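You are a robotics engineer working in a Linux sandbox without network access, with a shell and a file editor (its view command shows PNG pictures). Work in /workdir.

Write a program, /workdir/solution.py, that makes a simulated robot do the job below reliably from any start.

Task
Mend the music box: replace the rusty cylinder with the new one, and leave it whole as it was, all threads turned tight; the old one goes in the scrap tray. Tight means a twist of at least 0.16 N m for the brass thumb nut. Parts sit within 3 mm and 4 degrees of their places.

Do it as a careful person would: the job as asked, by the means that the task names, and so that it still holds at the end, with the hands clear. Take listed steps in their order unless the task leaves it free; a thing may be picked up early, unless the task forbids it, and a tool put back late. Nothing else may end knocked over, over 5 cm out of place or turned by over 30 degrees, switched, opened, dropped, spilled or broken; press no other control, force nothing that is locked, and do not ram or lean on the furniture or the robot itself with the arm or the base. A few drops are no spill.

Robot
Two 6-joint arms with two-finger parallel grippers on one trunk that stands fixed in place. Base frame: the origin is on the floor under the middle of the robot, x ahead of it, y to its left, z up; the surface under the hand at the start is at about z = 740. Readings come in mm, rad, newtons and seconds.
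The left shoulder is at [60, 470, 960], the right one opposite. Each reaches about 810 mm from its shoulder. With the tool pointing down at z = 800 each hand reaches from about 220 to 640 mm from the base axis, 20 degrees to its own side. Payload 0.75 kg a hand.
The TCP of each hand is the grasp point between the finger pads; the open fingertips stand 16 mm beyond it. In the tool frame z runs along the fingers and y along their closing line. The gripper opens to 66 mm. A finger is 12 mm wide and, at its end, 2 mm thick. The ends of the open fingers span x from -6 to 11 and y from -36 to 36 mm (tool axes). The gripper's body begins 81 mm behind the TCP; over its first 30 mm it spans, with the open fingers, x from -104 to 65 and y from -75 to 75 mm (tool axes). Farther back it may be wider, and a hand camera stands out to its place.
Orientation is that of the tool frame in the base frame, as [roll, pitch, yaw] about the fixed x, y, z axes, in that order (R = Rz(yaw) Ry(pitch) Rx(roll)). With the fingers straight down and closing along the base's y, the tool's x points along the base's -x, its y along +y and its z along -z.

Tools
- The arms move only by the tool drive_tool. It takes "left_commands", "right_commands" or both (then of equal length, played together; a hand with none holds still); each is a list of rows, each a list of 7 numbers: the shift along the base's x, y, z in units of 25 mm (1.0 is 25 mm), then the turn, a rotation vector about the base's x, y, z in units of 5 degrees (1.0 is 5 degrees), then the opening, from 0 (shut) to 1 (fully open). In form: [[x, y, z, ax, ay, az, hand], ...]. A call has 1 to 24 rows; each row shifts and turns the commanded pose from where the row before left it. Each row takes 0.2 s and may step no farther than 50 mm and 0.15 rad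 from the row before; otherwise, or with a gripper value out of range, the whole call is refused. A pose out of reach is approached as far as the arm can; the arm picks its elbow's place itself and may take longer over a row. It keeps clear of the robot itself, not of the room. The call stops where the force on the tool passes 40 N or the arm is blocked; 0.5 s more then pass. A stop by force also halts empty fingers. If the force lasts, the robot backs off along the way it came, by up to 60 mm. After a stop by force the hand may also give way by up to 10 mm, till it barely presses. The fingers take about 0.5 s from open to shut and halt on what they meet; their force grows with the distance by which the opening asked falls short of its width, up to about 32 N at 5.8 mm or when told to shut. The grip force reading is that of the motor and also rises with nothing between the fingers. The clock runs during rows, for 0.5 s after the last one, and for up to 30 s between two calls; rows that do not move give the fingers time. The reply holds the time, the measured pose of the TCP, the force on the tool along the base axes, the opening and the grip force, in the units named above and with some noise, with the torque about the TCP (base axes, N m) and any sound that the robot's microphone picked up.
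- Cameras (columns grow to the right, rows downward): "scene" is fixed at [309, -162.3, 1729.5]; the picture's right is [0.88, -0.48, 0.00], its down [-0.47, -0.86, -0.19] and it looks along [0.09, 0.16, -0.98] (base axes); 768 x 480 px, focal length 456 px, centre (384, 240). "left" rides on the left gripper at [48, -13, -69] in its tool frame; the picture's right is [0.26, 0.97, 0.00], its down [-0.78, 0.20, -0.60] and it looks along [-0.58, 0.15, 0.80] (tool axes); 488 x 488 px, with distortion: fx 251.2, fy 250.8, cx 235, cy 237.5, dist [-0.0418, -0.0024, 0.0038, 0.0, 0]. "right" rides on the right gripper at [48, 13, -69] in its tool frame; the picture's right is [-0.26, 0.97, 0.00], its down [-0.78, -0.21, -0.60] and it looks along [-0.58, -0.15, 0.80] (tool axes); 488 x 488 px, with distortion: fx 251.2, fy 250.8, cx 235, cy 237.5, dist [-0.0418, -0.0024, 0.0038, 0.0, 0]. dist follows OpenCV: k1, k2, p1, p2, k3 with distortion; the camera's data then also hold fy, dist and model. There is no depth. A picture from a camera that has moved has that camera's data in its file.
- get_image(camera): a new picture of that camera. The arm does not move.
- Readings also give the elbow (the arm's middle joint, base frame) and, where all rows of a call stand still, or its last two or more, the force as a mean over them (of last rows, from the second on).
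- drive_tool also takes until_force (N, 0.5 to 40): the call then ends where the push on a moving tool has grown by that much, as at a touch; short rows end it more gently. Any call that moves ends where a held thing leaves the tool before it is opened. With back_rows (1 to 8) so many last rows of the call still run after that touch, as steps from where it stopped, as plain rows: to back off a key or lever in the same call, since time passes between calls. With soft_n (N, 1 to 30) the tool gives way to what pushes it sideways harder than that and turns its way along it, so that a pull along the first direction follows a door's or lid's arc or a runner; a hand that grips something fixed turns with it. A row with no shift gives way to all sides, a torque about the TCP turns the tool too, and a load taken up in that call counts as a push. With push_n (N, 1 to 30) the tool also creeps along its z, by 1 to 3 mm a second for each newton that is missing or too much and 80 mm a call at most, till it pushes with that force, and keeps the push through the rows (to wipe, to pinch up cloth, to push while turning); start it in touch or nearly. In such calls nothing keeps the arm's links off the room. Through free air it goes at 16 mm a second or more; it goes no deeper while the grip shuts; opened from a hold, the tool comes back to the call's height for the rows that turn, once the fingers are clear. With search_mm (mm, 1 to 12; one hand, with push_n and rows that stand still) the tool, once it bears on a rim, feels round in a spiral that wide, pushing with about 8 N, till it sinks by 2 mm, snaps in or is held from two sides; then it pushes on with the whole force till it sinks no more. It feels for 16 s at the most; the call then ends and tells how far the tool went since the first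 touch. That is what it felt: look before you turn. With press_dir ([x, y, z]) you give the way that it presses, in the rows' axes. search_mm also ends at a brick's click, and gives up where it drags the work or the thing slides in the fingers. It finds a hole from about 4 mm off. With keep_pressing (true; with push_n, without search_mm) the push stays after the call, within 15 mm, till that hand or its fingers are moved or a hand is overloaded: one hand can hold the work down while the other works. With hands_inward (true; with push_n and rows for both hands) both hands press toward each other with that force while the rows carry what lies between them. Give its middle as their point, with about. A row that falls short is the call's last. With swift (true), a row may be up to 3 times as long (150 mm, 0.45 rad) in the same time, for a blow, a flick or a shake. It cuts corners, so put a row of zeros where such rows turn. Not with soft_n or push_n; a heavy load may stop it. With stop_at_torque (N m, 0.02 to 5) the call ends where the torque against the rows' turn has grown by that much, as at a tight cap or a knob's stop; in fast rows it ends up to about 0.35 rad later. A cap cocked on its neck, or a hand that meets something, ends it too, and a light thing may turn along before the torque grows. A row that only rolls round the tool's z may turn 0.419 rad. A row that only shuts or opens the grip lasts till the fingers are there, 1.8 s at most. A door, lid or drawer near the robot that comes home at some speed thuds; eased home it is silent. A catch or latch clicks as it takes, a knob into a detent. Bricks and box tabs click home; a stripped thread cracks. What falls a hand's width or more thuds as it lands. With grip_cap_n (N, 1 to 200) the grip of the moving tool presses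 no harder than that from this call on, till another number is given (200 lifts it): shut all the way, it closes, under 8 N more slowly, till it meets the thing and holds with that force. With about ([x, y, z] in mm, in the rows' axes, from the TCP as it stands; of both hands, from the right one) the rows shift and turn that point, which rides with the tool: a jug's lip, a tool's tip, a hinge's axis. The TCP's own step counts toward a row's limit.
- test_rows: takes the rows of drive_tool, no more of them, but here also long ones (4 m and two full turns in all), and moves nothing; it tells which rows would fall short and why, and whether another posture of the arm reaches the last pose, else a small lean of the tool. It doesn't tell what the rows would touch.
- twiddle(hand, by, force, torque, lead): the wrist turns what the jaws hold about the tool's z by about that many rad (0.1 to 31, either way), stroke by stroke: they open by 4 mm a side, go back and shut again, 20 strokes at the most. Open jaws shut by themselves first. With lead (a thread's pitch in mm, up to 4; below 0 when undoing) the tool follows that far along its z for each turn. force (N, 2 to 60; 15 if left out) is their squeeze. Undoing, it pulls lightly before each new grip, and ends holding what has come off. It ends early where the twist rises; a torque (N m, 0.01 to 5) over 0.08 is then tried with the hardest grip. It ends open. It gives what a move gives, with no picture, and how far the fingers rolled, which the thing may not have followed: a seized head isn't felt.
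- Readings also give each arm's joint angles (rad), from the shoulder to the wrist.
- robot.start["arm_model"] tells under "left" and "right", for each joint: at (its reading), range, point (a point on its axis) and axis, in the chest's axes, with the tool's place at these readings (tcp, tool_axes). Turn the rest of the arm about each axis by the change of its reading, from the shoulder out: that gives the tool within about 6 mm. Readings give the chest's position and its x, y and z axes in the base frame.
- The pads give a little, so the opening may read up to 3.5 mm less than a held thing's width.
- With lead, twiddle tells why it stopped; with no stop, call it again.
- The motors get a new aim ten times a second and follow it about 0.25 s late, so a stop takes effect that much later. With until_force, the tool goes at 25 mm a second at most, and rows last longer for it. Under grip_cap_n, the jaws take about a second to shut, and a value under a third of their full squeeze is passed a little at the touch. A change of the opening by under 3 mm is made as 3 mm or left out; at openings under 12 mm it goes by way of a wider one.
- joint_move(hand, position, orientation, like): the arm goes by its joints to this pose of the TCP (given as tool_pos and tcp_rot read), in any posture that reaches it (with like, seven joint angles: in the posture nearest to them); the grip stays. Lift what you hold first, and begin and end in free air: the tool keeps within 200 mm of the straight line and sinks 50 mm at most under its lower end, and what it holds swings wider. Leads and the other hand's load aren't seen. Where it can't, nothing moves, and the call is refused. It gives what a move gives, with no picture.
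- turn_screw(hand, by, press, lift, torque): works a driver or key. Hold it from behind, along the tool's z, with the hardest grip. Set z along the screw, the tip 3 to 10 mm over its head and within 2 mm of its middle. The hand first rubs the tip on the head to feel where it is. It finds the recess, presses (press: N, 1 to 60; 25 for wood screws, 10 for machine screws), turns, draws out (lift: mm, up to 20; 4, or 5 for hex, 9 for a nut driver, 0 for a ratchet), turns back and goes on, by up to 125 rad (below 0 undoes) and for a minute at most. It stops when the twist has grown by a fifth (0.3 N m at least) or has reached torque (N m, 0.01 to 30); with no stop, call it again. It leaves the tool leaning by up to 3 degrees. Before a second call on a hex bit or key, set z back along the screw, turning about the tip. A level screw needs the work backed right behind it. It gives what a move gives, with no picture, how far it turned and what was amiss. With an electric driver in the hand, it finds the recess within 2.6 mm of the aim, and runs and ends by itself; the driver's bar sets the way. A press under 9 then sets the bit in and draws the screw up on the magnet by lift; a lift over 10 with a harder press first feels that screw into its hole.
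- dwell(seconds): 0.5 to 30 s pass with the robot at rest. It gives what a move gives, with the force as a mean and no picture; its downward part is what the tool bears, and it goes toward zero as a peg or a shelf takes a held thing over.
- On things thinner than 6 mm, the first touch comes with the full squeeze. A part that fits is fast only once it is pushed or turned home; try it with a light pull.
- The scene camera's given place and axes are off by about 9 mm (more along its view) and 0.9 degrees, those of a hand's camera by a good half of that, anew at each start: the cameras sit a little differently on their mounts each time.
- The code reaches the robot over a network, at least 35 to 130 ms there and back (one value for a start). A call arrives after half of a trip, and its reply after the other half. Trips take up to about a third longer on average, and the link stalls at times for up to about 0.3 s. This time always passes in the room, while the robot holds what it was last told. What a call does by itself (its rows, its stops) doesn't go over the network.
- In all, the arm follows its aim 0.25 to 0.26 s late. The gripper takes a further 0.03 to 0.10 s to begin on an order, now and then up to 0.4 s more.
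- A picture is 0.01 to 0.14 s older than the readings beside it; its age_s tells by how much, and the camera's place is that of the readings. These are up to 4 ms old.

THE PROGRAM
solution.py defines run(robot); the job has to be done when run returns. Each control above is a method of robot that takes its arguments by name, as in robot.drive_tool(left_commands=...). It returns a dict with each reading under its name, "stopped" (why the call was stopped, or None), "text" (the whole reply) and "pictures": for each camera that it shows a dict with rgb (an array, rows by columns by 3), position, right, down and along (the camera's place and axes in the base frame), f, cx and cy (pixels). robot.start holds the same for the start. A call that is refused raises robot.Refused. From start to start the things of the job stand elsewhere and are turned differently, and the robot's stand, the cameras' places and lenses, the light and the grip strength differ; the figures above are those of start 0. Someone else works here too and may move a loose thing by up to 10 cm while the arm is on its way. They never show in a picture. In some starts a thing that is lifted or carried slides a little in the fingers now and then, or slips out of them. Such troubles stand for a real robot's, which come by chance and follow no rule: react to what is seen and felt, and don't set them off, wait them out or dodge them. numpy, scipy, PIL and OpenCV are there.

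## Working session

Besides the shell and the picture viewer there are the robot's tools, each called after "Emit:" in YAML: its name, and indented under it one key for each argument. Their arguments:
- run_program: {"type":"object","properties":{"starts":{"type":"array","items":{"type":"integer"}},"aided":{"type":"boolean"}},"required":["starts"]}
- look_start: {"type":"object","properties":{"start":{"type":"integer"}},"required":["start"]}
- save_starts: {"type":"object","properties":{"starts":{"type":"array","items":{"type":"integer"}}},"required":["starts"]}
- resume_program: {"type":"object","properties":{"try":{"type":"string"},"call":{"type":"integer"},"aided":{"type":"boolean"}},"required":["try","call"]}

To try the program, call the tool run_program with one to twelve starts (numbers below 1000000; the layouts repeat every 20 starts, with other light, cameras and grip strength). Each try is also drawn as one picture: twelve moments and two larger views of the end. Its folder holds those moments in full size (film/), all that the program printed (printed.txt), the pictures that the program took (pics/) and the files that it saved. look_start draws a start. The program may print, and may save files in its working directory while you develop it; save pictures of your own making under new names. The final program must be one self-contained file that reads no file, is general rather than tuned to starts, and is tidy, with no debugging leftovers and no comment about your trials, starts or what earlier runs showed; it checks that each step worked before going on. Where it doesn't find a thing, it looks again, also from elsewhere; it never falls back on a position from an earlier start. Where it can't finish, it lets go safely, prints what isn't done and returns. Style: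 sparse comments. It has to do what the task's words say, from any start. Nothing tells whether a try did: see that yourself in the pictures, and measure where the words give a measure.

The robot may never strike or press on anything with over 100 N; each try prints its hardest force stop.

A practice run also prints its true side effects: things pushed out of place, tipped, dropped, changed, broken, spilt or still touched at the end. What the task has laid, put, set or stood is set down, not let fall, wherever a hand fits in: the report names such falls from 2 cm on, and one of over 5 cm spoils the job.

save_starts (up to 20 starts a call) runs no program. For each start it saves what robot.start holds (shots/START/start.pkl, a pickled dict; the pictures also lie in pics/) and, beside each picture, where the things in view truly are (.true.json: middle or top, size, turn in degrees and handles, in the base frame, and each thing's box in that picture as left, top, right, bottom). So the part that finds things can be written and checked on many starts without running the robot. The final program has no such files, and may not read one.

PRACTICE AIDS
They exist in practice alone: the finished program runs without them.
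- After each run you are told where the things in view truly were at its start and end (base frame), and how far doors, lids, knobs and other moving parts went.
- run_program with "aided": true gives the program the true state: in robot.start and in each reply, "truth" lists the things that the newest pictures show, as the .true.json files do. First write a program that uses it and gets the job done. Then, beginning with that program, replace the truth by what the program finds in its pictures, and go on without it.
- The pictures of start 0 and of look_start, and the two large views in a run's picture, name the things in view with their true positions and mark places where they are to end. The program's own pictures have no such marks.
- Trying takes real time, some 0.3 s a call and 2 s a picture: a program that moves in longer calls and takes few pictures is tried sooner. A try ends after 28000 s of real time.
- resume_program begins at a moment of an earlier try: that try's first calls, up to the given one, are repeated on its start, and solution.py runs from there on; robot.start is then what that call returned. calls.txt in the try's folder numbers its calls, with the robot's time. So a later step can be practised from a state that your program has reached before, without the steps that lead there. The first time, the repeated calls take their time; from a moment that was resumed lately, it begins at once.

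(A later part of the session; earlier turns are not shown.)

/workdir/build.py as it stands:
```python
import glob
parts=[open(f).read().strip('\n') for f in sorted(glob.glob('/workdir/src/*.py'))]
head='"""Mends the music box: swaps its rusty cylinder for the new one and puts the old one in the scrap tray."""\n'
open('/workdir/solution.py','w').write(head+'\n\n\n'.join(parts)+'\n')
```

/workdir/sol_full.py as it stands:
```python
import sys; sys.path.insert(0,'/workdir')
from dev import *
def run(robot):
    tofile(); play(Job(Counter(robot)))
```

Emit:
run_program:
  starts: [300,301,302,303]

```text
start 300: the program ran to its end; ended at 1388 s after 1073 calls; force stops 0; side effects: none; picture: runs/040_start300/film.png
truly, at the start (base frame, mm): walnut music box case middle [416.0, 78.0, 788.0], turned -99.0 degrees; new cylinder middle [311.0, -214.0, 767.0], turned -90.0 degrees; steel bridge middle [429.0, 86.0, 830.0], turned -99.0 degrees; glazed cover middle [417.0, 88.0, 832.0], turned -99.0 degrees; brass thumb nut middle [443.0, 167.0, 836.0], turned -99.0 degrees; brass thumb nut middle [416.0, 5.0, 836.0], turned -99.0 degrees; rusty cylinder middle [429.0, 86.0, 815.0], turned -99.0 degrees; scrap tray top [476.0, -235.0, 750.0], turned -90.0 degrees; scrap tray middle [476.0, -235.0, 759.0], turned -90.0 degrees; blue craft board middle [389.0, 26.0, 755.0], turned -90.0 degrees
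truly, at the end (base frame, mm): walnut music box case middle [415.0, 78.0, 788.0], turned -99.0 degrees; new cylinder middle [429.0, 86.0, 815.0], turned -99.0 degrees; steel bridge middle [429.0, 85.0, 830.0], turned -99.0 degrees; glazed cover middle [418.0, 87.0, 832.0], turned -99.0 degrees; brass thumb nut middle [442.0, 167.0, 836.0], turned -11.0 degrees; brass thumb nut middle [415.0, 5.0, 836.0], turned 167.0 degrees; rusty cylinder middle [475.0, -236.0, 765.0], turned 91.0 degrees; scrap tray top [476.0, -235.0, 750.0], turned -90.0 degrees; scrap tray middle [476.0, -235.0, 759.0], turned -90.0 degrees; blue craft board middle [389.0, 27.0, 755.0], turned -90.0 degrees; keepsake box middle [595.0, -550.0, 764.0], turned -90.0 degrees
Starting the step over: the thumb nut has slipped from the fingers
The music box is mended and the rusty cylinder is in the scrap tray.

start 301: the program ran to its end; ended at 1259 s after 979 calls; force stops 0; side effects: none; picture: runs/040_start301/film.png
truly, at the start (base frame, mm): walnut music box case middle [409.0, 55.0, 788.0], turned -76.0 degrees; new cylinder middle [342.0, -181.0, 760.0], turned 147.0 degrees; steel bridge middle [418.0, 68.0, 830.0], turned -76.0 degrees; glazed cover middle [407.0, 65.0, 832.0], turned -76.0 degrees; brass thumb nut middle [399.0, 147.0, 836.0], turned -76.0 degrees; brass thumb nut middle [438.0, -12.0, 836.0], turned -76.0 degrees; rusty cylinder middle [418.0, 68.0, 815.0], turned -76.0 degrees; scrap tray top [483.0, -210.0, 750.0], turned -92.0 degrees; scrap tray middle [483.0, -210.0, 759.0], turned -92.0 degrees; blue craft board middle [407.0, 55.0, 755.0], turned -92.0 degrees; music box leaflet middle [725.0, 38.0, 873.0], turned -87.0 degrees
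truly, at the end (base frame, mm): walnut music box case middle [414.0, 58.0, 788.0], turned -76.0 degrees; new cylinder middle [423.0, 71.0, 815.0], turned -76.0 degrees; steel bridge middle [424.0, 71.0, 830.0], turned -76.0 degrees; glazed cover middle [412.0, 68.0, 832.0], turned -76.0 degrees; brass thumb nut middle [404.0, 151.0, 836.0], turned -12.0 degrees; brass thumb nut middle [443.0, -8.0, 836.0], turned -9.0 degrees; rusty cylinder middle [479.0, -208.0, 765.0], turned -92.0 degrees; scrap tray top [483.0, -209.0, 750.0], turned -92.0 degrees; scrap tray middle [483.0, -209.0, 759.0], turned -92.0 degrees; blue craft board middle [407.0, 56.0, 755.0], turned -92.0 degrees
The music box is mended and the rusty cylinder is in the scrap tray.

start 302: the program ran to its end; ended at 1324 s after 1051 calls; force stops 0; side effects: none; picture: runs/040_start302/film.png
truly, at the start (base frame, mm): walnut music box case middle [450.0, 34.0, 788.0], turned -86.0 degrees; new cylinder middle [313.0, -199.0, 760.0], turned 167.0 degrees; steel bridge middle [462.0, 46.0, 830.0], turned -86.0 degrees; glazed cover middle [450.0, 45.0, 832.0], turned -86.0 degrees; brass thumb nut middle [456.0, 127.0, 836.0], turned -86.0 degrees; brass thumb nut middle [467.0, -36.0, 836.0], turned -86.0 degrees; rusty cylinder middle [462.0, 46.0, 815.0], turned -86.0 degrees; scrap tray top [444.0, -223.0, 750.0], turned -90.0 degrees; blue craft board middle [362.0, 39.0, 755.0], turned -90.0 degrees; scrap tray middle [444.0, -223.0, 759.0], turned -90.0 degrees; music box leaflet middle [667.0, -32.0, 873.0], turned -89.0 degrees
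truly, at the end (base frame, mm): walnut music box case middle [454.0, 35.0, 788.0], turned -86.0 degrees; new cylinder middle [464.0, 47.0, 815.0], turned -86.0 degrees; steel bridge middle [465.0, 45.0, 830.0], turned -86.0 degrees; glazed cover middle [454.0, 44.0, 832.0], turned -86.0 degrees; brass thumb nut middle [459.0, 128.0, 836.0], turned -86.0 degrees; brass thumb nut middle [471.0, -36.0, 836.0], turned -20.0 degrees; rusty cylinder middle [443.0, -223.0, 765.0], turned 90.0 degrees; scrap tray top [445.0, -223.0, 750.0], turned -90.0 degrees; scrap tray middle [445.0, -223.0, 759.0], turned -90.0 degrees; blue craft board middle [362.0, 39.0, 755.0], turned -90.0 degrees; keepsake box middle [545.0, -550.0, 764.0], turned -90.0 degrees
Starting the step over: the thumb nut has slipped from the fingers
The music box is mended and the rusty cylinder is in the scrap tray.

start 303: the program ran to its end; ended at 1181 s after 1003 calls; force stops 0; side effects: none; picture: runs/040_start303/film.png
truly, at the start (base frame, mm): walnut music box case middle [434.0, 101.0, 788.0], turned -52.0 degrees; new cylinder middle [332.0, -157.0, 767.0], turned -89.0 degrees; steel bridge middle [437.0, 116.0, 830.0], turned -52.0 degrees; glazed cover middle [428.0, 109.0, 832.0], turned -52.0 degrees; brass thumb nut middle [386.0, 181.0, 836.0], turned -52.0 degrees; brass thumb nut middle [488.0, 52.0, 836.0], turned -52.0 degrees; rusty cylinder middle [437.0, 116.0, 815.0], turned -52.0 degrees; scrap tray top [498.0, -175.0, 750.0], turned -89.0 degrees; scrap tray middle [498.0, -175.0, 759.0], turned -89.0 degrees; blue craft board middle [407.0, 85.0, 755.0], turned -89.0 degrees
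truly, at the end (base frame, mm): walnut music box case middle [436.0, 101.0, 788.0], turned -52.0 degrees; new cylinder middle [439.0, 116.0, 815.0], turned -52.0 degrees; steel bridge middle [439.0, 116.0, 830.0], turned -52.0 degrees; glazed cover middle [429.0, 108.0, 832.0], turned -52.0 degrees; brass thumb nut middle [388.0, 181.0, 836.0], turned -16.0 degrees; brass thumb nut middle [489.0, 52.0, 836.0], turned -35.0 degrees; rusty cylinder middle [498.0, -174.0, 765.0], turned -88.0 degrees; scrap tray top [498.0, -175.0, 750.0], turned -89.0 degrees; scrap tray middle [498.0, -175.0, 759.0], turned -89.0 degrees; blue craft board middle [407.0, 85.0, 755.0], turned -89.0 degrees; keepsake box middle [595.0, -500.0, 764.0], turned -90.0 degrees
The music box is mended and the rusty cylinder is in the scrap tray.
```

View /workdir/runs/040_start302/film.png

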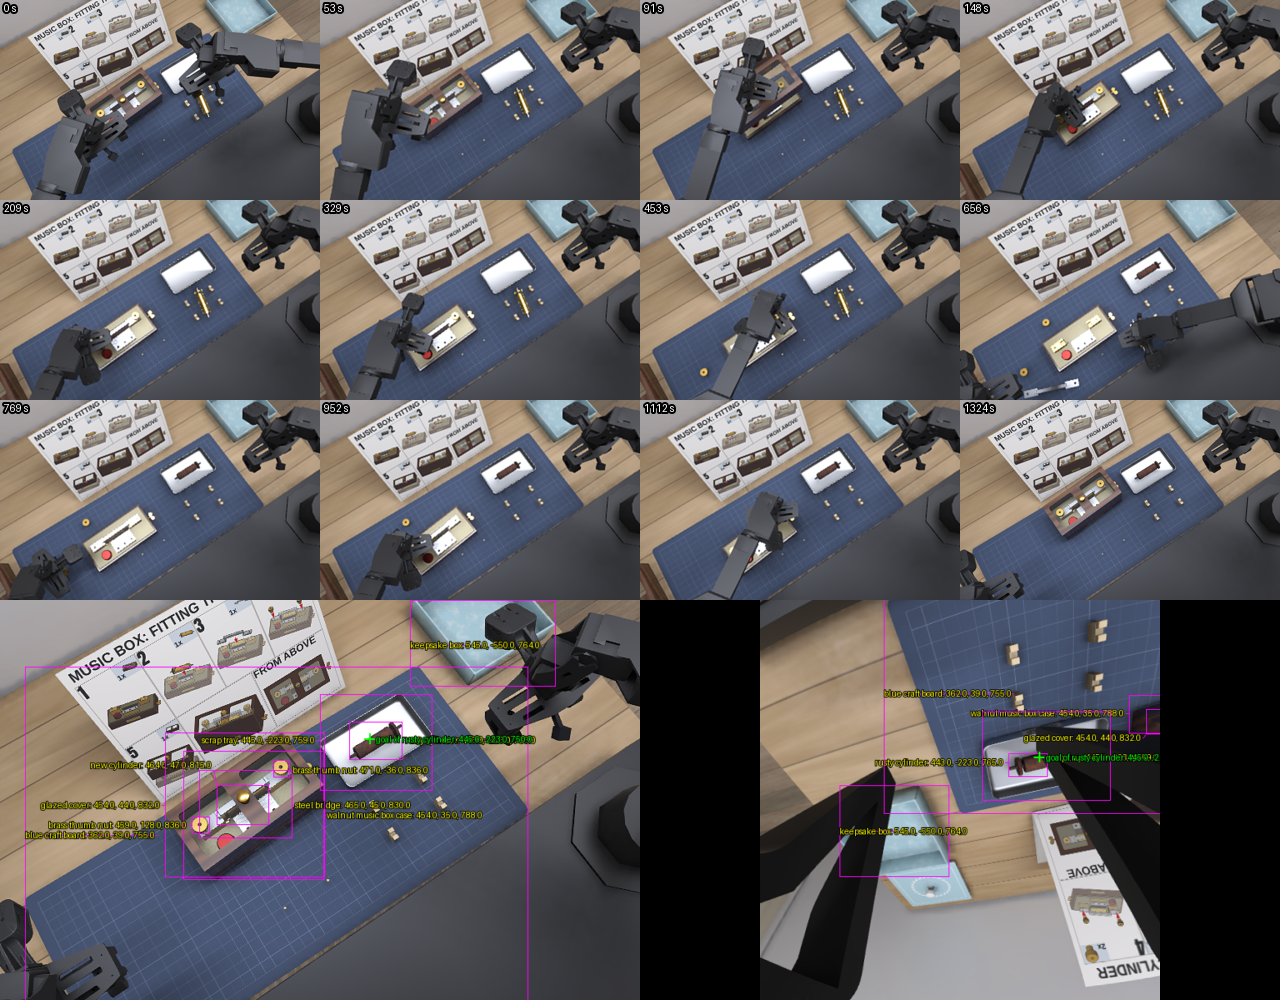

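```bash
cd /workdir; ls runs/040_start302; cat runs/040_start302/printed.txt; df -h /workdir | tail -1; du -sh runs
```

```text
calls.txt
film
film.png
pics
printed.txt
solution.py
Starting the step over: the thumb nut has slipped from the fingers
The music box is mended and the rusty cylinder is in the scrap tray.
/dev/vda        252G   20G   63G  24% /
18G	runs
```

```bash
cd /workdir; cp sol_full.py solution.py
```

```text
(no output)
```

Emit:
run_program:
  starts: [404,405,406,407,408,409,410,411,412,413,414,415]
  aided: true

```text
start 404: the program ran to its end; ended at 1085 s after 856 calls; force stops 0; side effects: none; picture: runs/041_start404/film.png
truly, at the start (base frame, mm): walnut music box case middle [446.0, 239.0, 788.0], turned -47.0 degrees; new cylinder middle [345.0, -46.0, 760.0], turned 13.0 degrees; steel bridge middle [447.0, 255.0, 830.0], turned -47.0 degrees; glazed cover middle [438.0, 246.0, 832.0], turned -47.0 degrees; brass thumb nut middle [392.0, 315.0, 836.0], turned -47.0 degrees; brass thumb nut middle [503.0, 194.0, 836.0], turned -47.0 degrees; rusty cylinder middle [447.0, 255.0, 815.0], turned -47.0 degrees; scrap tray top [480.0, -95.0, 750.0], turned -91.0 degrees; scrap tray middle [480.0, -95.0, 759.0], turned -91.0 degrees; blue craft board middle [401.0, 169.0, 755.0], turned -91.0 degrees
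truly, at the end (base frame, mm): walnut music box case middle [441.0, 240.0, 788.0], turned -46.0 degrees; new cylinder middle [443.0, 255.0, 815.0], turned -46.0 degrees; steel bridge middle [443.0, 256.0, 830.0], turned -46.0 degrees; glazed cover middle [433.0, 248.0, 832.0], turned -46.0 degrees; brass thumb nut middle [385.0, 315.0, 836.0], turned 8.0 degrees; brass thumb nut middle [499.0, 197.0, 836.0], turned -8.0 degrees; rusty cylinder middle [479.0, -94.0, 765.0], turned -91.0 degrees; scrap tray top [480.0, -95.0, 750.0], turned -91.0 degrees; blue craft board middle [402.0, 169.0, 755.0], turned -91.0 degrees; scrap tray middle [480.0, -95.0, 759.0], turned -91.0 degrees; keepsake box middle [595.0, -450.0, 764.0], turned -90.0 degrees
done 856 1084.7 cpu 44 MB 187

start 405: the program ran to its end; ended at 1156 s after 887 calls; force stops 0; side effects: none; picture: runs/041_start405/film.png
truly, at the start (base frame, mm): walnut music box case middle [395.0, 128.0, 788.0], turned -85.0 degrees; new cylinder middle [319.0, -145.0, 760.0], turned 133.0 degrees; steel bridge middle [406.0, 139.0, 830.0], turned -85.0 degrees; glazed cover middle [394.0, 138.0, 832.0], turned -85.0 degrees; brass thumb nut middle [400.0, 221.0, 836.0], turned -85.0 degrees; brass thumb nut middle [413.0, 58.0, 836.0], turned -85.0 degrees; rusty cylinder middle [406.0, 139.0, 815.0], turned -85.0 degrees; scrap tray top [449.0, -162.0, 750.0], turned -88.0 degrees; blue craft board middle [353.0, 96.0, 755.0], turned -88.0 degrees; scrap tray middle [449.0, -162.0, 759.0], turned -88.0 degrees; music box leaflet middle [692.0, 96.0, 873.0], turned -86.0 degrees
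truly, at the end (base frame, mm): walnut music box case middle [390.0, 130.0, 788.0], turned -84.0 degrees; new cylinder middle [401.0, 142.0, 815.0], turned -84.0 degrees; steel bridge middle [401.0, 142.0, 830.0], turned -84.0 degrees; glazed cover middle [390.0, 139.0, 832.0], turned -84.0 degrees; brass thumb nut middle [392.0, 223.0, 836.0], turned 0.0 degrees; brass thumb nut middle [410.0, 60.0, 836.0], turned -9.0 degrees; rusty cylinder middle [449.0, -162.0, 765.0], turned -88.0 degrees; scrap tray top [450.0, -162.0, 750.0], turned -88.0 degrees; scrap tray middle [450.0, -162.0, 759.0], turned -88.0 degrees; blue craft board middle [354.0, 96.0, 755.0], turned -88.0 degrees; keepsake box middle [545.0, -500.0, 764.0], turned -90.0 degrees
! mishap in cover Failed('the cover has slipped from the fingers') call 835
done 887 1155.6 cpu 48 MB 183

start 406: the program ran to its end; ended at 1248 s after 972 calls; force stops 0; side effects: none; picture: runs/041_start406/film.png
truly, at the start (base frame, mm): walnut music box case middle [451.0, 112.0, 788.0], turned -45.0 degrees; new cylinder middle [348.0, -296.0, 760.0], turned -22.0 degrees; steel bridge middle [453.0, 128.0, 830.0], turned -45.0 degrees; glazed cover middle [444.0, 120.0, 832.0], turned -45.0 degrees; brass thumb nut middle [395.0, 187.0, 836.0], turned -45.0 degrees; brass thumb nut middle [510.0, 70.0, 836.0], turned -45.0 degrees; rusty cylinder middle [453.0, 128.0, 815.0], turned -45.0 degrees; blue craft board middle [410.0, -46.0, 755.0], turned -91.0 degrees; scrap tray middle [488.0, -310.0, 759.0], turned -91.0 degrees
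truly, at the end (base frame, mm): walnut music box case middle [452.0, 114.0, 788.0], turned -46.0 degrees; new cylinder middle [454.0, 129.0, 815.0], turned -46.0 degrees; steel bridge middle [454.0, 129.0, 830.0], turned -46.0 degrees; glazed cover middle [445.0, 122.0, 832.0], turned -46.0 degrees; brass thumb nut middle [396.0, 189.0, 836.0], turned -92.0 degrees; brass thumb nut middle [510.0, 71.0, 836.0], turned -14.0 degrees; rusty cylinder middle [487.0, -311.0, 765.0], turned -92.0 degrees; scrap tray top [488.0, -310.0, 750.0], turned -91.0 degrees; scrap tray middle [488.0, -310.0, 759.0], turned -91.0 degrees; blue craft board middle [410.0, -46.0, 755.0], turned -91.0 degrees
done 972 1247.8 cpu 44 MB 187

start 407: the program ran to its end; ended at 1563 s after 1130 calls; force stops 0; side effects: none; picture: runs/041_start407/film.png
truly, at the start (base frame, mm): walnut music box case middle [425.0, 127.0, 788.0], turned -119.0 degrees; new cylinder middle [349.0, -260.0, 760.0], turned 134.0 degrees; steel bridge middle [440.0, 130.0, 830.0], turned -119.0 degrees; glazed cover middle [430.0, 136.0, 832.0], turned -119.0 degrees; brass thumb nut middle [480.0, 202.0, 836.0], turned -119.0 degrees; brass thumb nut middle [401.0, 58.0, 836.0], turned -119.0 degrees; rusty cylinder middle [440.0, 130.0, 815.0], turned -119.0 degrees; scrap tray top [491.0, -281.0, 750.0], turned -91.0 degrees; blue craft board middle [411.0, -17.0, 755.0], turned -91.0 degrees; scrap tray middle [491.0, -281.0, 759.0], turned -91.0 degrees
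truly, at the end (base frame, mm): walnut music box case middle [427.0, 131.0, 788.0], turned -119.0 degrees; new cylinder middle [442.0, 135.0, 815.0], turned -119.0 degrees; steel bridge middle [442.0, 135.0, 830.0], turned -119.0 degrees; glazed cover middle [432.0, 140.0, 832.0], turned -118.0 degrees; brass thumb nut middle [482.0, 207.0, 836.0], turned -11.0 degrees; brass thumb nut middle [403.0, 63.0, 836.0], turned -170.0 degrees; rusty cylinder middle [490.0, -280.0, 765.0], turned -91.0 degrees; scrap tray top [491.0, -280.0, 750.0], turned -91.0 degrees; scrap tray middle [491.0, -280.0, 759.0], turned -91.0 degrees; blue craft board middle [411.0, -17.0, 755.0], turned -91.0 degrees
! mishap in new Failed('the new cylinder has slipped from the fingers') call 461
! mishap in new Failed('the new cylinder has slipped from the fingers') call 523
! mishap in new Failed('the new cylinder has slipped from the fingers') call 553
! mishap in on1 Failed('the left hand does not get round the thumb nut') call 817
done 1130 1563.2 cpu 173 MB 187

start 408: the program ran to its end; ended at 1135 s after 928 calls; force stops 0; side effects: none; picture: runs/041_start408/film.png
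truly, at the start (base frame, mm): walnut music box case middle [445.0, 50.0, 788.0], turned -50.0 degrees; new cylinder middle [350.0, -207.0, 760.0], turned 157.0 degrees; steel bridge middle [447.0, 66.0, 830.0], turned -50.0 degrees; glazed cover middle [438.0, 58.0, 832.0], turned -50.0 degrees; brass thumb nut middle [394.0, 128.0, 836.0], turned -50.0 degrees; brass thumb nut middle [500.0, 3.0, 836.0], turned -50.0 degrees; rusty cylinder middle [447.0, 66.0, 815.0], turned -50.0 degrees; scrap tray top [499.0, -247.0, 750.0], turned -90.0 degrees; blue craft board middle [415.0, 15.0, 755.0], turned -90.0 degrees; scrap tray middle [499.0, -247.0, 759.0], turned -90.0 degrees
truly, at the end (base frame, mm): walnut music box case middle [445.0, 51.0, 788.0], turned -50.0 degrees; new cylinder middle [448.0, 66.0, 815.0], turned -50.0 degrees; steel bridge middle [448.0, 66.0, 830.0], turned -50.0 degrees; glazed cover middle [439.0, 58.0, 832.0], turned -50.0 degrees; brass thumb nut middle [395.0, 129.0, 836.0], turned -11.0 degrees; brass thumb nut middle [501.0, 4.0, 836.0], turned -15.0 degrees; rusty cylinder middle [499.0, -247.0, 765.0], turned -91.0 degrees; scrap tray top [499.0, -247.0, 750.0], turned -90.0 degrees; scrap tray middle [499.0, -247.0, 759.0], turned -90.0 degrees; blue craft board middle [415.0, 15.0, 755.0], turned -90.0 degrees
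done 928 1135.4 cpu 46 MB 187

start 409: the program ran to its end; ended at 1235 s after 989 calls; force stops 0; side effects: none; picture: runs/041_start409/film.png
truly, at the start (base frame, mm): walnut music box case middle [452.0, 23.0, 788.0], turned -106.0 degrees; new cylinder middle [339.0, -237.0, 760.0], turned 46.0 degrees; steel bridge middle [467.0, 30.0, 830.0], turned -106.0 degrees; glazed cover middle [455.0, 33.0, 832.0], turned -106.0 degrees; brass thumb nut middle [490.0, 108.0, 836.0], turned -106.0 degrees; brass thumb nut middle [444.0, -49.0, 836.0], turned -106.0 degrees; rusty cylinder middle [467.0, 30.0, 815.0], turned -106.0 degrees; scrap tray top [478.0, -259.0, 750.0], turned -90.0 degrees; blue craft board middle [392.0, 3.0, 755.0], turned -90.0 degrees; scrap tray middle [478.0, -259.0, 759.0], turned -90.0 degrees
truly, at the end (base frame, mm): walnut music box case middle [451.0, 21.0, 788.0], turned -106.0 degrees; new cylinder middle [465.0, 27.0, 815.0], turned -106.0 degrees; steel bridge middle [466.0, 27.0, 830.0], turned -107.0 degrees; glazed cover middle [455.0, 30.0, 832.0], turned -106.0 degrees; brass thumb nut middle [489.0, 107.0, 836.0], turned 5.0 degrees; brass thumb nut middle [443.0, -51.0, 836.0], turned -47.0 degrees; rusty cylinder middle [478.0, -257.0, 765.0], turned 90.0 degrees; scrap tray top [478.0, -259.0, 750.0], turned -90.0 degrees; scrap tray middle [478.0, -259.0, 759.0], turned -90.0 degrees; blue craft board middle [392.0, 3.0, 755.0], turned -90.0 degrees
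done 989 1235.4 cpu 55 MB 187

start 410: the program ran to its end; ended at 1143 s after 908 calls; force stops 0; side effects: none; picture: runs/041_start410/film.png
truly, at the start (base frame, mm): walnut music box case middle [398.0, 159.0, 788.0], turned -90.0 degrees; new cylinder middle [356.0, -232.0, 760.0], turned -18.0 degrees; steel bridge middle [410.0, 170.0, 830.0], turned -90.0 degrees; glazed cover middle [398.0, 170.0, 832.0], turned -90.0 degrees; brass thumb nut middle [410.0, 252.0, 836.0], turned -90.0 degrees; brass thumb nut middle [410.0, 88.0, 836.0], turned -90.0 degrees; rusty cylinder middle [410.0, 170.0, 815.0], turned -90.0 degrees; scrap tray top [491.0, -241.0, 750.0], turned -91.0 degrees; blue craft board middle [411.0, 23.0, 755.0], turned -91.0 degrees; scrap tray middle [491.0, -241.0, 759.0], turned -91.0 degrees
truly, at the end (base frame, mm): walnut music box case middle [388.0, 162.0, 788.0], turned -89.0 degrees; new cylinder middle [400.0, 173.0, 815.0], turned -89.0 degrees; steel bridge middle [399.0, 173.0, 830.0], turned -89.0 degrees; glazed cover middle [387.0, 173.0, 832.0], turned -89.0 degrees; brass thumb nut middle [398.0, 255.0, 836.0], turned 3.0 degrees; brass thumb nut middle [402.0, 91.0, 836.0], turned -22.0 degrees; rusty cylinder middle [492.0, -240.0, 765.0], turned -91.0 degrees; scrap tray top [492.0, -241.0, 750.0], turned -91.0 degrees; scrap tray middle [492.0, -241.0, 759.0], turned -91.0 degrees; blue craft board middle [412.0, 23.0, 755.0], turned -91.0 degrees
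done 908 1142.8 cpu 44 MB 192

start 411: the program ran to its end; ended at 1340 s after 711 calls; force stops 0; side effects: none; picture: runs/041_start411/film.png
truly, at the start (base frame, mm): walnut music box case middle [422.0, 77.0, 788.0], turned -106.0 degrees; new cylinder middle [341.0, -237.0, 760.0], turned -83.0 degrees; steel bridge middle [436.0, 84.0, 830.0], turned -106.0 degrees; glazed cover middle [425.0, 87.0, 832.0], turned -106.0 degrees; brass thumb nut middle [458.0, 163.0, 836.0], turned -106.0 degrees; brass thumb nut middle [414.0, 5.0, 836.0], turned -106.0 degrees; rusty cylinder middle [436.0, 84.0, 815.0], turned -106.0 degrees; scrap tray top [472.0, -264.0, 750.0], turned -89.0 degrees; blue craft board middle [385.0, -2.0, 755.0], turned -89.0 degrees; scrap tray middle [472.0, -264.0, 759.0], turned -89.0 degrees; music box leaflet middle [741.0, -45.0, 873.0], turned -99.0 degrees
truly, at the end (base frame, mm): walnut music box case middle [376.0, 174.0, 788.0], turned -105.0 degrees; new cylinder middle [341.0, -236.0, 761.0], turned -83.0 degrees; steel bridge middle [396.0, 260.0, 814.0], turned -50.0 degrees; glazed cover middle [402.0, 511.0, 787.0], turned -174.0 degrees; brass thumb nut middle [414.0, 392.0, 759.0], turned 138.0 degrees; brass thumb nut middle [295.0, 296.0, 759.0], turned 150.0 degrees; rusty cylinder middle [391.0, 181.0, 815.0], turned -105.0 degrees; scrap tray top [472.0, -263.0, 750.0], turned -89.0 degrees; scrap tray middle [472.0, -263.0, 759.0], turned -89.0 degrees; blue craft board middle [384.0, -2.0, 755.0], turned -89.0 degrees
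! mishap in bridge Failed('the bridge has slipped from the fingers') call 363
! mishap in bridge Failed('the bridge is not to be found') call 643
! mishap in bridge Failed('the bridge is not to be found') call 710
FAILED in bridge Failed('the bridge is not to be found') call 710

start 412: the program ran to its end; ended at 1198 s after 911 calls; force stops 0; side effects: none; picture: runs/041_start412/film.png
truly, at the start (base frame, mm): walnut music box case middle [369.0, 196.0, 788.0], turned -68.0 degrees; new cylinder middle [282.0, -122.0, 767.0], turned -89.0 degrees; steel bridge middle [377.0, 211.0, 830.0], turned -68.0 degrees; glazed cover middle [365.0, 206.0, 832.0], turned -68.0 degrees; brass thumb nut middle [345.0, 286.0, 836.0], turned -68.0 degrees; brass thumb nut middle [408.0, 135.0, 836.0], turned -68.0 degrees; rusty cylinder middle [377.0, 211.0, 815.0], turned -68.0 degrees; scrap tray top [431.0, -89.0, 750.0], turned 120.0 degrees; blue craft board middle [357.0, 119.0, 755.0], turned -89.0 degrees; scrap tray middle [431.0, -89.0, 759.0], turned 120.0 degrees; music box leaflet middle [684.0, 63.0, 873.0], turned -96.0 degrees
truly, at the end (base frame, mm): walnut music box case middle [352.0, 198.0, 788.0], turned -70.0 degrees; new cylinder middle [359.0, 213.0, 815.0], turned -70.0 degrees; steel bridge middle [360.0, 211.0, 830.0], turned -70.0 degrees; glazed cover middle [349.0, 208.0, 832.0], turned -70.0 degrees; brass thumb nut middle [332.0, 289.0, 836.0], turned -2.0 degrees; brass thumb nut middle [388.0, 135.0, 836.0], turned -79.0 degrees; rusty cylinder middle [432.0, -88.0, 765.0], turned -60.0 degrees; scrap tray top [431.0, -89.0, 750.0], turned 120.0 degrees; blue craft board middle [357.0, 119.0,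 755.0], turned -89.0 degrees; scrap tray middle [431.0, -89.0, 759.0], turned 120.0 degrees; keepsake box middle [545.0, -500.0, 764.0], turned -90.0 degrees
! mishap in on1 Failed('the thumb nut has slipped from the fingers') call 707
done 911 1198.4 cpu 50 MB 187

start 413: the program ran to its end; ended at 1142 s after 907 calls; force stops 0; side effects: none; picture: runs/041_start413/film.png
truly, at the start (base frame, mm): walnut music box case middle [493.0, 255.0, 788.0], turned -62.0 degrees; new cylinder middle [378.0, -158.0, 767.0], turned -90.0 degrees; steel bridge middle [499.0, 270.0, 830.0], turned -62.0 degrees; glazed cover middle [488.0, 264.0, 832.0], turned -62.0 degrees; brass thumb nut middle [461.0, 342.0, 836.0], turned -62.0 degrees; brass thumb nut middle [537.0, 197.0, 836.0], turned -62.0 degrees; rusty cylinder middle [499.0, 270.0, 815.0], turned -62.0 degrees; scrap tray top [543.0, -179.0, 750.0], turned -90.0 degrees; blue craft board middle [457.0, 83.0, 755.0], turned -90.0 degrees; scrap tray middle [543.0, -179.0, 759.0], turned -90.0 degrees
truly, at the end (base frame, mm): walnut music box case middle [490.0, 254.0, 788.0], turned -62.0 degrees; new cylinder middle [496.0, 269.0, 815.0], turned -62.0 degrees; steel bridge middle [496.0, 268.0, 830.0], turned -62.0 degrees; glazed cover middle [485.0, 264.0, 832.0], turned -62.0 degrees; brass thumb nut middle [458.0, 342.0, 836.0], turned 0.0 degrees; brass thumb nut middle [534.0, 196.0, 836.0], turned 5.0 degrees; rusty cylinder middle [543.0, -182.0, 765.0], turned -90.0 degrees; scrap tray top [544.0, -179.0, 750.0], turned -90.0 degrees; scrap tray middle [544.0, -179.0, 759.0], turned -90.0 degrees; blue craft board middle [458.0, 83.0, 755.0], turned -90.0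 degrees
done 907 1141.9 cpu 41 MB 181

start 414: the program ran to its end; ended at 1186 s after 964 calls; force stops 0; side effects: none; picture: runs/041_start414/film.png
truly, at the start (base frame, mm): walnut music box case middle [417.0, 97.0, 788.0], turned -68.0 degrees; new cylinder middle [279.0, -179.0, 767.0], turned -89.0 degrees; steel bridge middle [424.0, 111.0, 830.0], turned -68.0 degrees; glazed cover middle [413.0, 106.0, 832.0], turned -68.0 degrees; brass thumb nut middle [394.0, 187.0, 836.0], turned -68.0 degrees; brass thumb nut middle [455.0, 35.0, 836.0], turned -68.0 degrees; rusty cylinder middle [424.0, 111.0, 815.0], turned -68.0 degrees; scrap tray top [444.0, -200.0, 750.0], turned -89.0 degrees; blue craft board middle [357.0, 62.0, 755.0], turned -89.0 degrees; scrap tray middle [444.0, -200.0, 759.0], turned -89.0 degrees; music box leaflet middle [704.0, 123.0, 873.0], turned -77.0 degrees
truly, at the end (base frame, mm): walnut music box case middle [418.0, 98.0, 788.0], turned -68.0 degrees; new cylinder middle [425.0, 112.0, 815.0], turned -69.0 degrees; steel bridge middle [425.0, 112.0, 830.0], turned -69.0 degrees; glazed cover middle [414.0, 107.0, 832.0], turned -69.0 degrees; brass thumb nut middle [395.0, 189.0, 836.0], turned -5.0 degrees; brass thumb nut middle [455.0, 36.0, 836.0], turned -19.0 degrees; rusty cylinder middle [443.0, -199.0, 765.0], turned -90.0 degrees; scrap tray top [444.0, -200.0, 750.0], turned -90.0 degrees; scrap tray middle [444.0, -200.0, 759.0], turned -90.0 degrees; blue craft board middle [357.0, 62.0, 755.0], turned -90.0 degrees; keepsake box middle [545.0, -550.0, 764.0], turned -90.0 degrees
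done 964 1186.1 cpu 46 MB 187

start 415: the program ran to its end; ended at 1172 s after 929 calls; force stops 0; side effects: none; picture: runs/041_start415/film.png
truly, at the start (base frame, mm): walnut music box case middle [439.0, 102.0, 788.0], turned -37.0 degrees; new cylinder middle [361.0, -274.0, 760.0], turned -104.0 degrees; steel bridge middle [438.0, 118.0, 830.0], turned -37.0 degrees; glazed cover middle [431.0, 109.0, 832.0], turned -37.0 degrees; brass thumb nut middle [372.0, 167.0, 836.0], turned -37.0 degrees; brass thumb nut middle [504.0, 69.0, 836.0], turned -37.0 degrees; rusty cylinder middle [438.0, 118.0, 815.0], turned -37.0 degrees; scrap tray top [491.0, -254.0, 750.0], turned -90.0 degrees; blue craft board middle [407.0, 8.0, 755.0], turned -90.0 degrees; scrap tray middle [491.0, -254.0, 759.0], turned -90.0 degrees; music box leaflet middle [723.0, -33.0, 873.0], turned -96.0 degrees
truly, at the end (base frame, mm): walnut music box case middle [440.0, 104.0, 788.0], turned -37.0 degrees; new cylinder middle [439.0, 119.0, 815.0], turned -37.0 degrees; steel bridge middle [439.0, 119.0, 830.0], turned -37.0 degrees; glazed cover middle [432.0, 109.0, 832.0], turned -37.0 degrees; brass thumb nut middle [374.0, 169.0, 836.0], turned -13.0 degrees; brass thumb nut middle [504.0, 70.0, 836.0], turned -12.0 degrees; rusty cylinder middle [489.0, -253.0, 765.0], turned 89.0 degrees; scrap tray top [491.0, -254.0, 750.0], turned -90.0 degrees; scrap tray middle [491.0, -254.0, 759.0], turned -90.0 degrees; blue craft board middle [407.0, 8.0, 755.0], turned -90.0 degrees
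done 929 1171.5 cpu 47 MB 187
```

```bash
cd /workdir; python3 digest.py 041_start407 041_start411 | cut -c1-3000; grep -n "c36[0-4] \|c35[0-9] " runs/041_start411/log.txt; sed -n '/checkpoint nut1/,/checkpoint mishap1/p' runs/041_start411/log.txt | grep -v "^  c" | head -40
```

```text
===== 041_start407
survey 40 FIND ex n339 0.64 t0  FIND ex n949 0.45 t1  FIND ex n1101 0.61 t0  | open 71 R (v14 grid 0 0.00) | slid 115 R | nut0 225 R h0.4 h1.4 h2.0 h3.2 h4.3 h5.2 h6.2 h6.8 | nut1 339 R h-0.1 h0.8 h1.6 h2.4 h3.2 h4.2 left-1.7 h5.1 h5.8 | bridge 371 R | scrap 441 R [v64 rusty cy s4 0.40 -8 -2 0 0 0 1] [v64 rusty cy s14 0.50 -8 -2 0 -0 -0 1] R | mishap1 461 R ! mishap in new Failed('the new cylinder has slipped from the fingers') call 461 | mishap2 523 FIND ex n914 0.46 t1  R [v82 new cyli s4 0.49 -7 -0 0 -0 -0 -1] R STOP c523 in row 2 (left hand): the held thing left the tool; the commanded pos ! mishap in new Failed('the new cylinder has slipped from the fingers') call 523 | mishap3 553 FIND ex n913 0.44 t1  R STOP c553 in row 5 (left hand): the held thing left the tool; the commanded pos ! mishap in new Failed('the new cylinder has slipped from the fingers') call 553 | new 611 FIND ex n913 0.46 t1  R | bridge2 654 R | on0 799 R left-3.2 h6.2 left-3.0 h5.2 left-4.0 h4.4 left-3.2 h3.6 left-2.3 h2.9 left-2.2 h2.1 left-3.3 h1.1 h0.9 tw0.250 g32.9 | mishap4 817 R [v122 thumb nu s4 0.12 1 5 0 0 0 -0] [v122 thumb nu s14 0.08 14 1 0 0 0 -0] FIND ex n509 0.31 t71 ex n619 0.46 t90 ! found thumb nut [-122.19  410.01  759.  ] tilt 90 ! mishap in on1 Failed('the left hand does not get round the thumb nut') call 817 | on1 1039 R FIND ex n647 0.55 t71 ! found thumb nut [127.41 302.97 757.47] tilt 71 R FIND ex n519 0.57 t0  R left-3.6 h5.7 left-3.2 h4.8 left-3.0 h4.0 left-2.6 h3.2 left-2.1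 h2.2 left-3.0 h1.5 left-3.9 h0.6 left-2.3 h0.7 tw0.247 g32.5 | back 1091 R | cover 1129 R (v179 grid 0 0.00) | end 1130  | 
===== 041_start411
survey 40 FIND ex n332 0.65 t0  FIND ex n935 0.42 t1  FIND ex n1181 0.63 t0  | open 71 R | slid 124 R | nut0 231 R h0.4 h1.5 h2.5 h3.1 h3.9 h4.6 h5.5 h6.6 | nut1 345 R h0.4 h1.6 h2.8 h3.8 h4.5 h5.3 h6.2 h6.7 | mishap1 363 R STOP c363 in row 8 (left hand): the held thing left the tool; the commanded pos ! mishap in bridge Failed('the bridge has slipped from the fingers') call 363 | mishap2 643 FIND FIND FIND FIND [v160 bridge s6 0.31 -1 -4 -11 -1 -0 0] ex n1280 0.33 t0  R [v165 bridge s14 0.31 8 -4 0 0 0 -0] FIND ! mishap in bridge Failed('the bridge is not to be found') call 643 | mishap3 710 R [v189 bridge s14 0.32 8 -4 0 0 0 -0] FIND ! mishap in bridge Failed('the bridge is not to be found') call 710 | fail 710 FAILED in bridge Failed('the bridge is not to be found') call 710 | 
641:  c351 t488 l n6 p    7.5  192.6  858.7 tilt 0.5 q5 -1.11 op 30.4 F   1.3  -0.5   1.4 Tz -0.03 
643:  c352 t489 l n1 p    7.1  192.3  856.5 tilt 0.4 q5 -1.11 op 30.4 F  -0.5  -0.2   1.2 Tz -0.03 
644:  c353 t490 l n1 p    7.1  192.5  854.3 tilt 0.2 q5 -1.11 op 30.4 F  -0.2   0.1   0.2 Tz  0.02 
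645:  c354 t490 l n1 p    7.2  192.2  851.3 tilt 0.2 q5 -1.11 op 30.4 F   0.2  -0.6   1.7 Tz  0.00 
646:  c355 t491 l n1 p    7.0  192.2  849.3 tilt 0.3 q5 -1.11 op 30.4 F  -0.3  -0.6   0.8 Tz -0.01 
647:  c356 t492 l n1 p    7.1  192.6  848.2 tilt 0.5 q5 -1.11 op 30.4 F  -1.4  -0.1   1.2 Tz -0.01 
648:  c357 t493 l n1 p    8.6  193.1  847.4 tilt 0.3 q5 -1.12 op 30.4 F   0.2   0.3   0.5 Tz  0.01 
649:  c358 t494 l n1 p    8.8  193.2  846.2 tilt 0.3 q5 -1.12 op 30.4 F   0.2   0.1   1.5 Tz  0.01 
651:  c359 t495 l n1 p    9.1  193.1  846.1 tilt 0.3 q5 -1.12 op 11.4 F  -0.3   0.0   7.6 Tz -0.05 
655:  c361 t498 l n8 p    9.3  192.8  861.1 tilt 0.1 q5 -1.11 op 11.4 F   0.7  -0.4  -3.8 Tz  0.01 
656:  c362 t499 l n2 p    8.7  193.5  875.1 tilt 0.3 q5 -1.12 op 11.4 F   0.4  -0.4  -3.9 Tz  0.04 
659:  c363 t506 l n15 p   -4.3  289.8  879.9 tilt 0.0 q5 -0.42 op 0.0 F  -1.3   0.7  -0.6 Tz -0.03 stopped in row 8 (left hand): the held thing left the tool; the commanded pose is now the measured one
687:  c364 t507 l n1 p   -3.9  290.0  880.0 tilt 0.1 q5 -0.41 op 30.0 F  -1.0   1.0  -0.2 Tz -0.01 
== checkpoint nut1 call 345 t 475.6
 > pick l bridge   
 > reach_for l bridge  
 > travel l [  8.3 192.9 906.5]
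  look v58 grid 3306 0.99 [-0.27  0.03 -0.   -0.01 -0.05  0.07]
   fit v58 case     s4.0 share 0.60 n 433 d  -0.2   0.3   0.0 |   0.0   0.0  -0.1
  look v59 grid 3007 0.99 [-0.36  0.16 -0.12 -0.03 -0.05  0.01]
   fit v59 case     s2.0 share 0.60 n 355 d  -0.1   0.1   0.0 |   0.0   0.0  -0.0
 > creep l [  8.1 193.1 846.5]    
 < creep left -0.3
  look v60 grid 2649 0.99 [-0.17 -0.2   0.17 -0.01 -0.05  0.  ]
   fit v60 bridge   s2.0 share 0.47 n 195 d  -0.0  -0.1  -1.4 |  -0.8   0.2   0.0
 > lift l 
 > put l bridge [-14. 368. 746.]
 > travel l [-14.1 368.  800.1]
Traceback (most recent call last):
  File "/workdir/dev.py", line 117, in g
    try: return step()
                ~~~~^^
  File "/workdir/src/f_job.py", line 299, in take_bridge_off
    self.park(self.bridge, self.case.pose.p + (0, 140, 0))
    ~~~~~~~~~^^^^^^^^^^^^^^^^^^^^^^^^^^^^^^^^^^^^^^^^^^^^^
  File "/workdir/src/f_job.py", line 173, in park
    self.put(arm, part, self.free_spot(part, near, turns, [(arm, [part.as_held])] + holds, keep_free, rest))
    ~~~~~~~~^^^^^^^^^^^^^^^^^^^^^^^^^^^^^^^^^^^^^^^^^^^^^^^^^^^^^^^^^^^^^^^^^^^^^^^^^^^^^^^^^^^^^^^^^^^^^^^^
  File "/workdir/dev.py", line 72, in g
    r=f(self,*a,**k)
  File "/workdir/src/e_bench.py", line 430, in put
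    self.travel(arm, spot.raised(25) * part.local.inv())
    ~~~~~~~~~~~^^^^^^^^^^^^^^^^^^^^^^^^^^^^^^^^^^^^^^^^^
  File "/workdir/dev.py", line 72, in g
    r=f(self,*a,**k)
  File "/workdir/src/e_bench.py", line 264, in travel
    self.feel(arm)
    ~~~~~~~~~^^^^^
  File "/workdir/src/e_bench.py", line 219, in feel
    raise Failed(f'the {part.name} has slipped from the fingers')
dev.Failed: the bridge has slipped from the fingers

! mishap in bridge Failed('the bridge has slipped from the fingers') call 363
```

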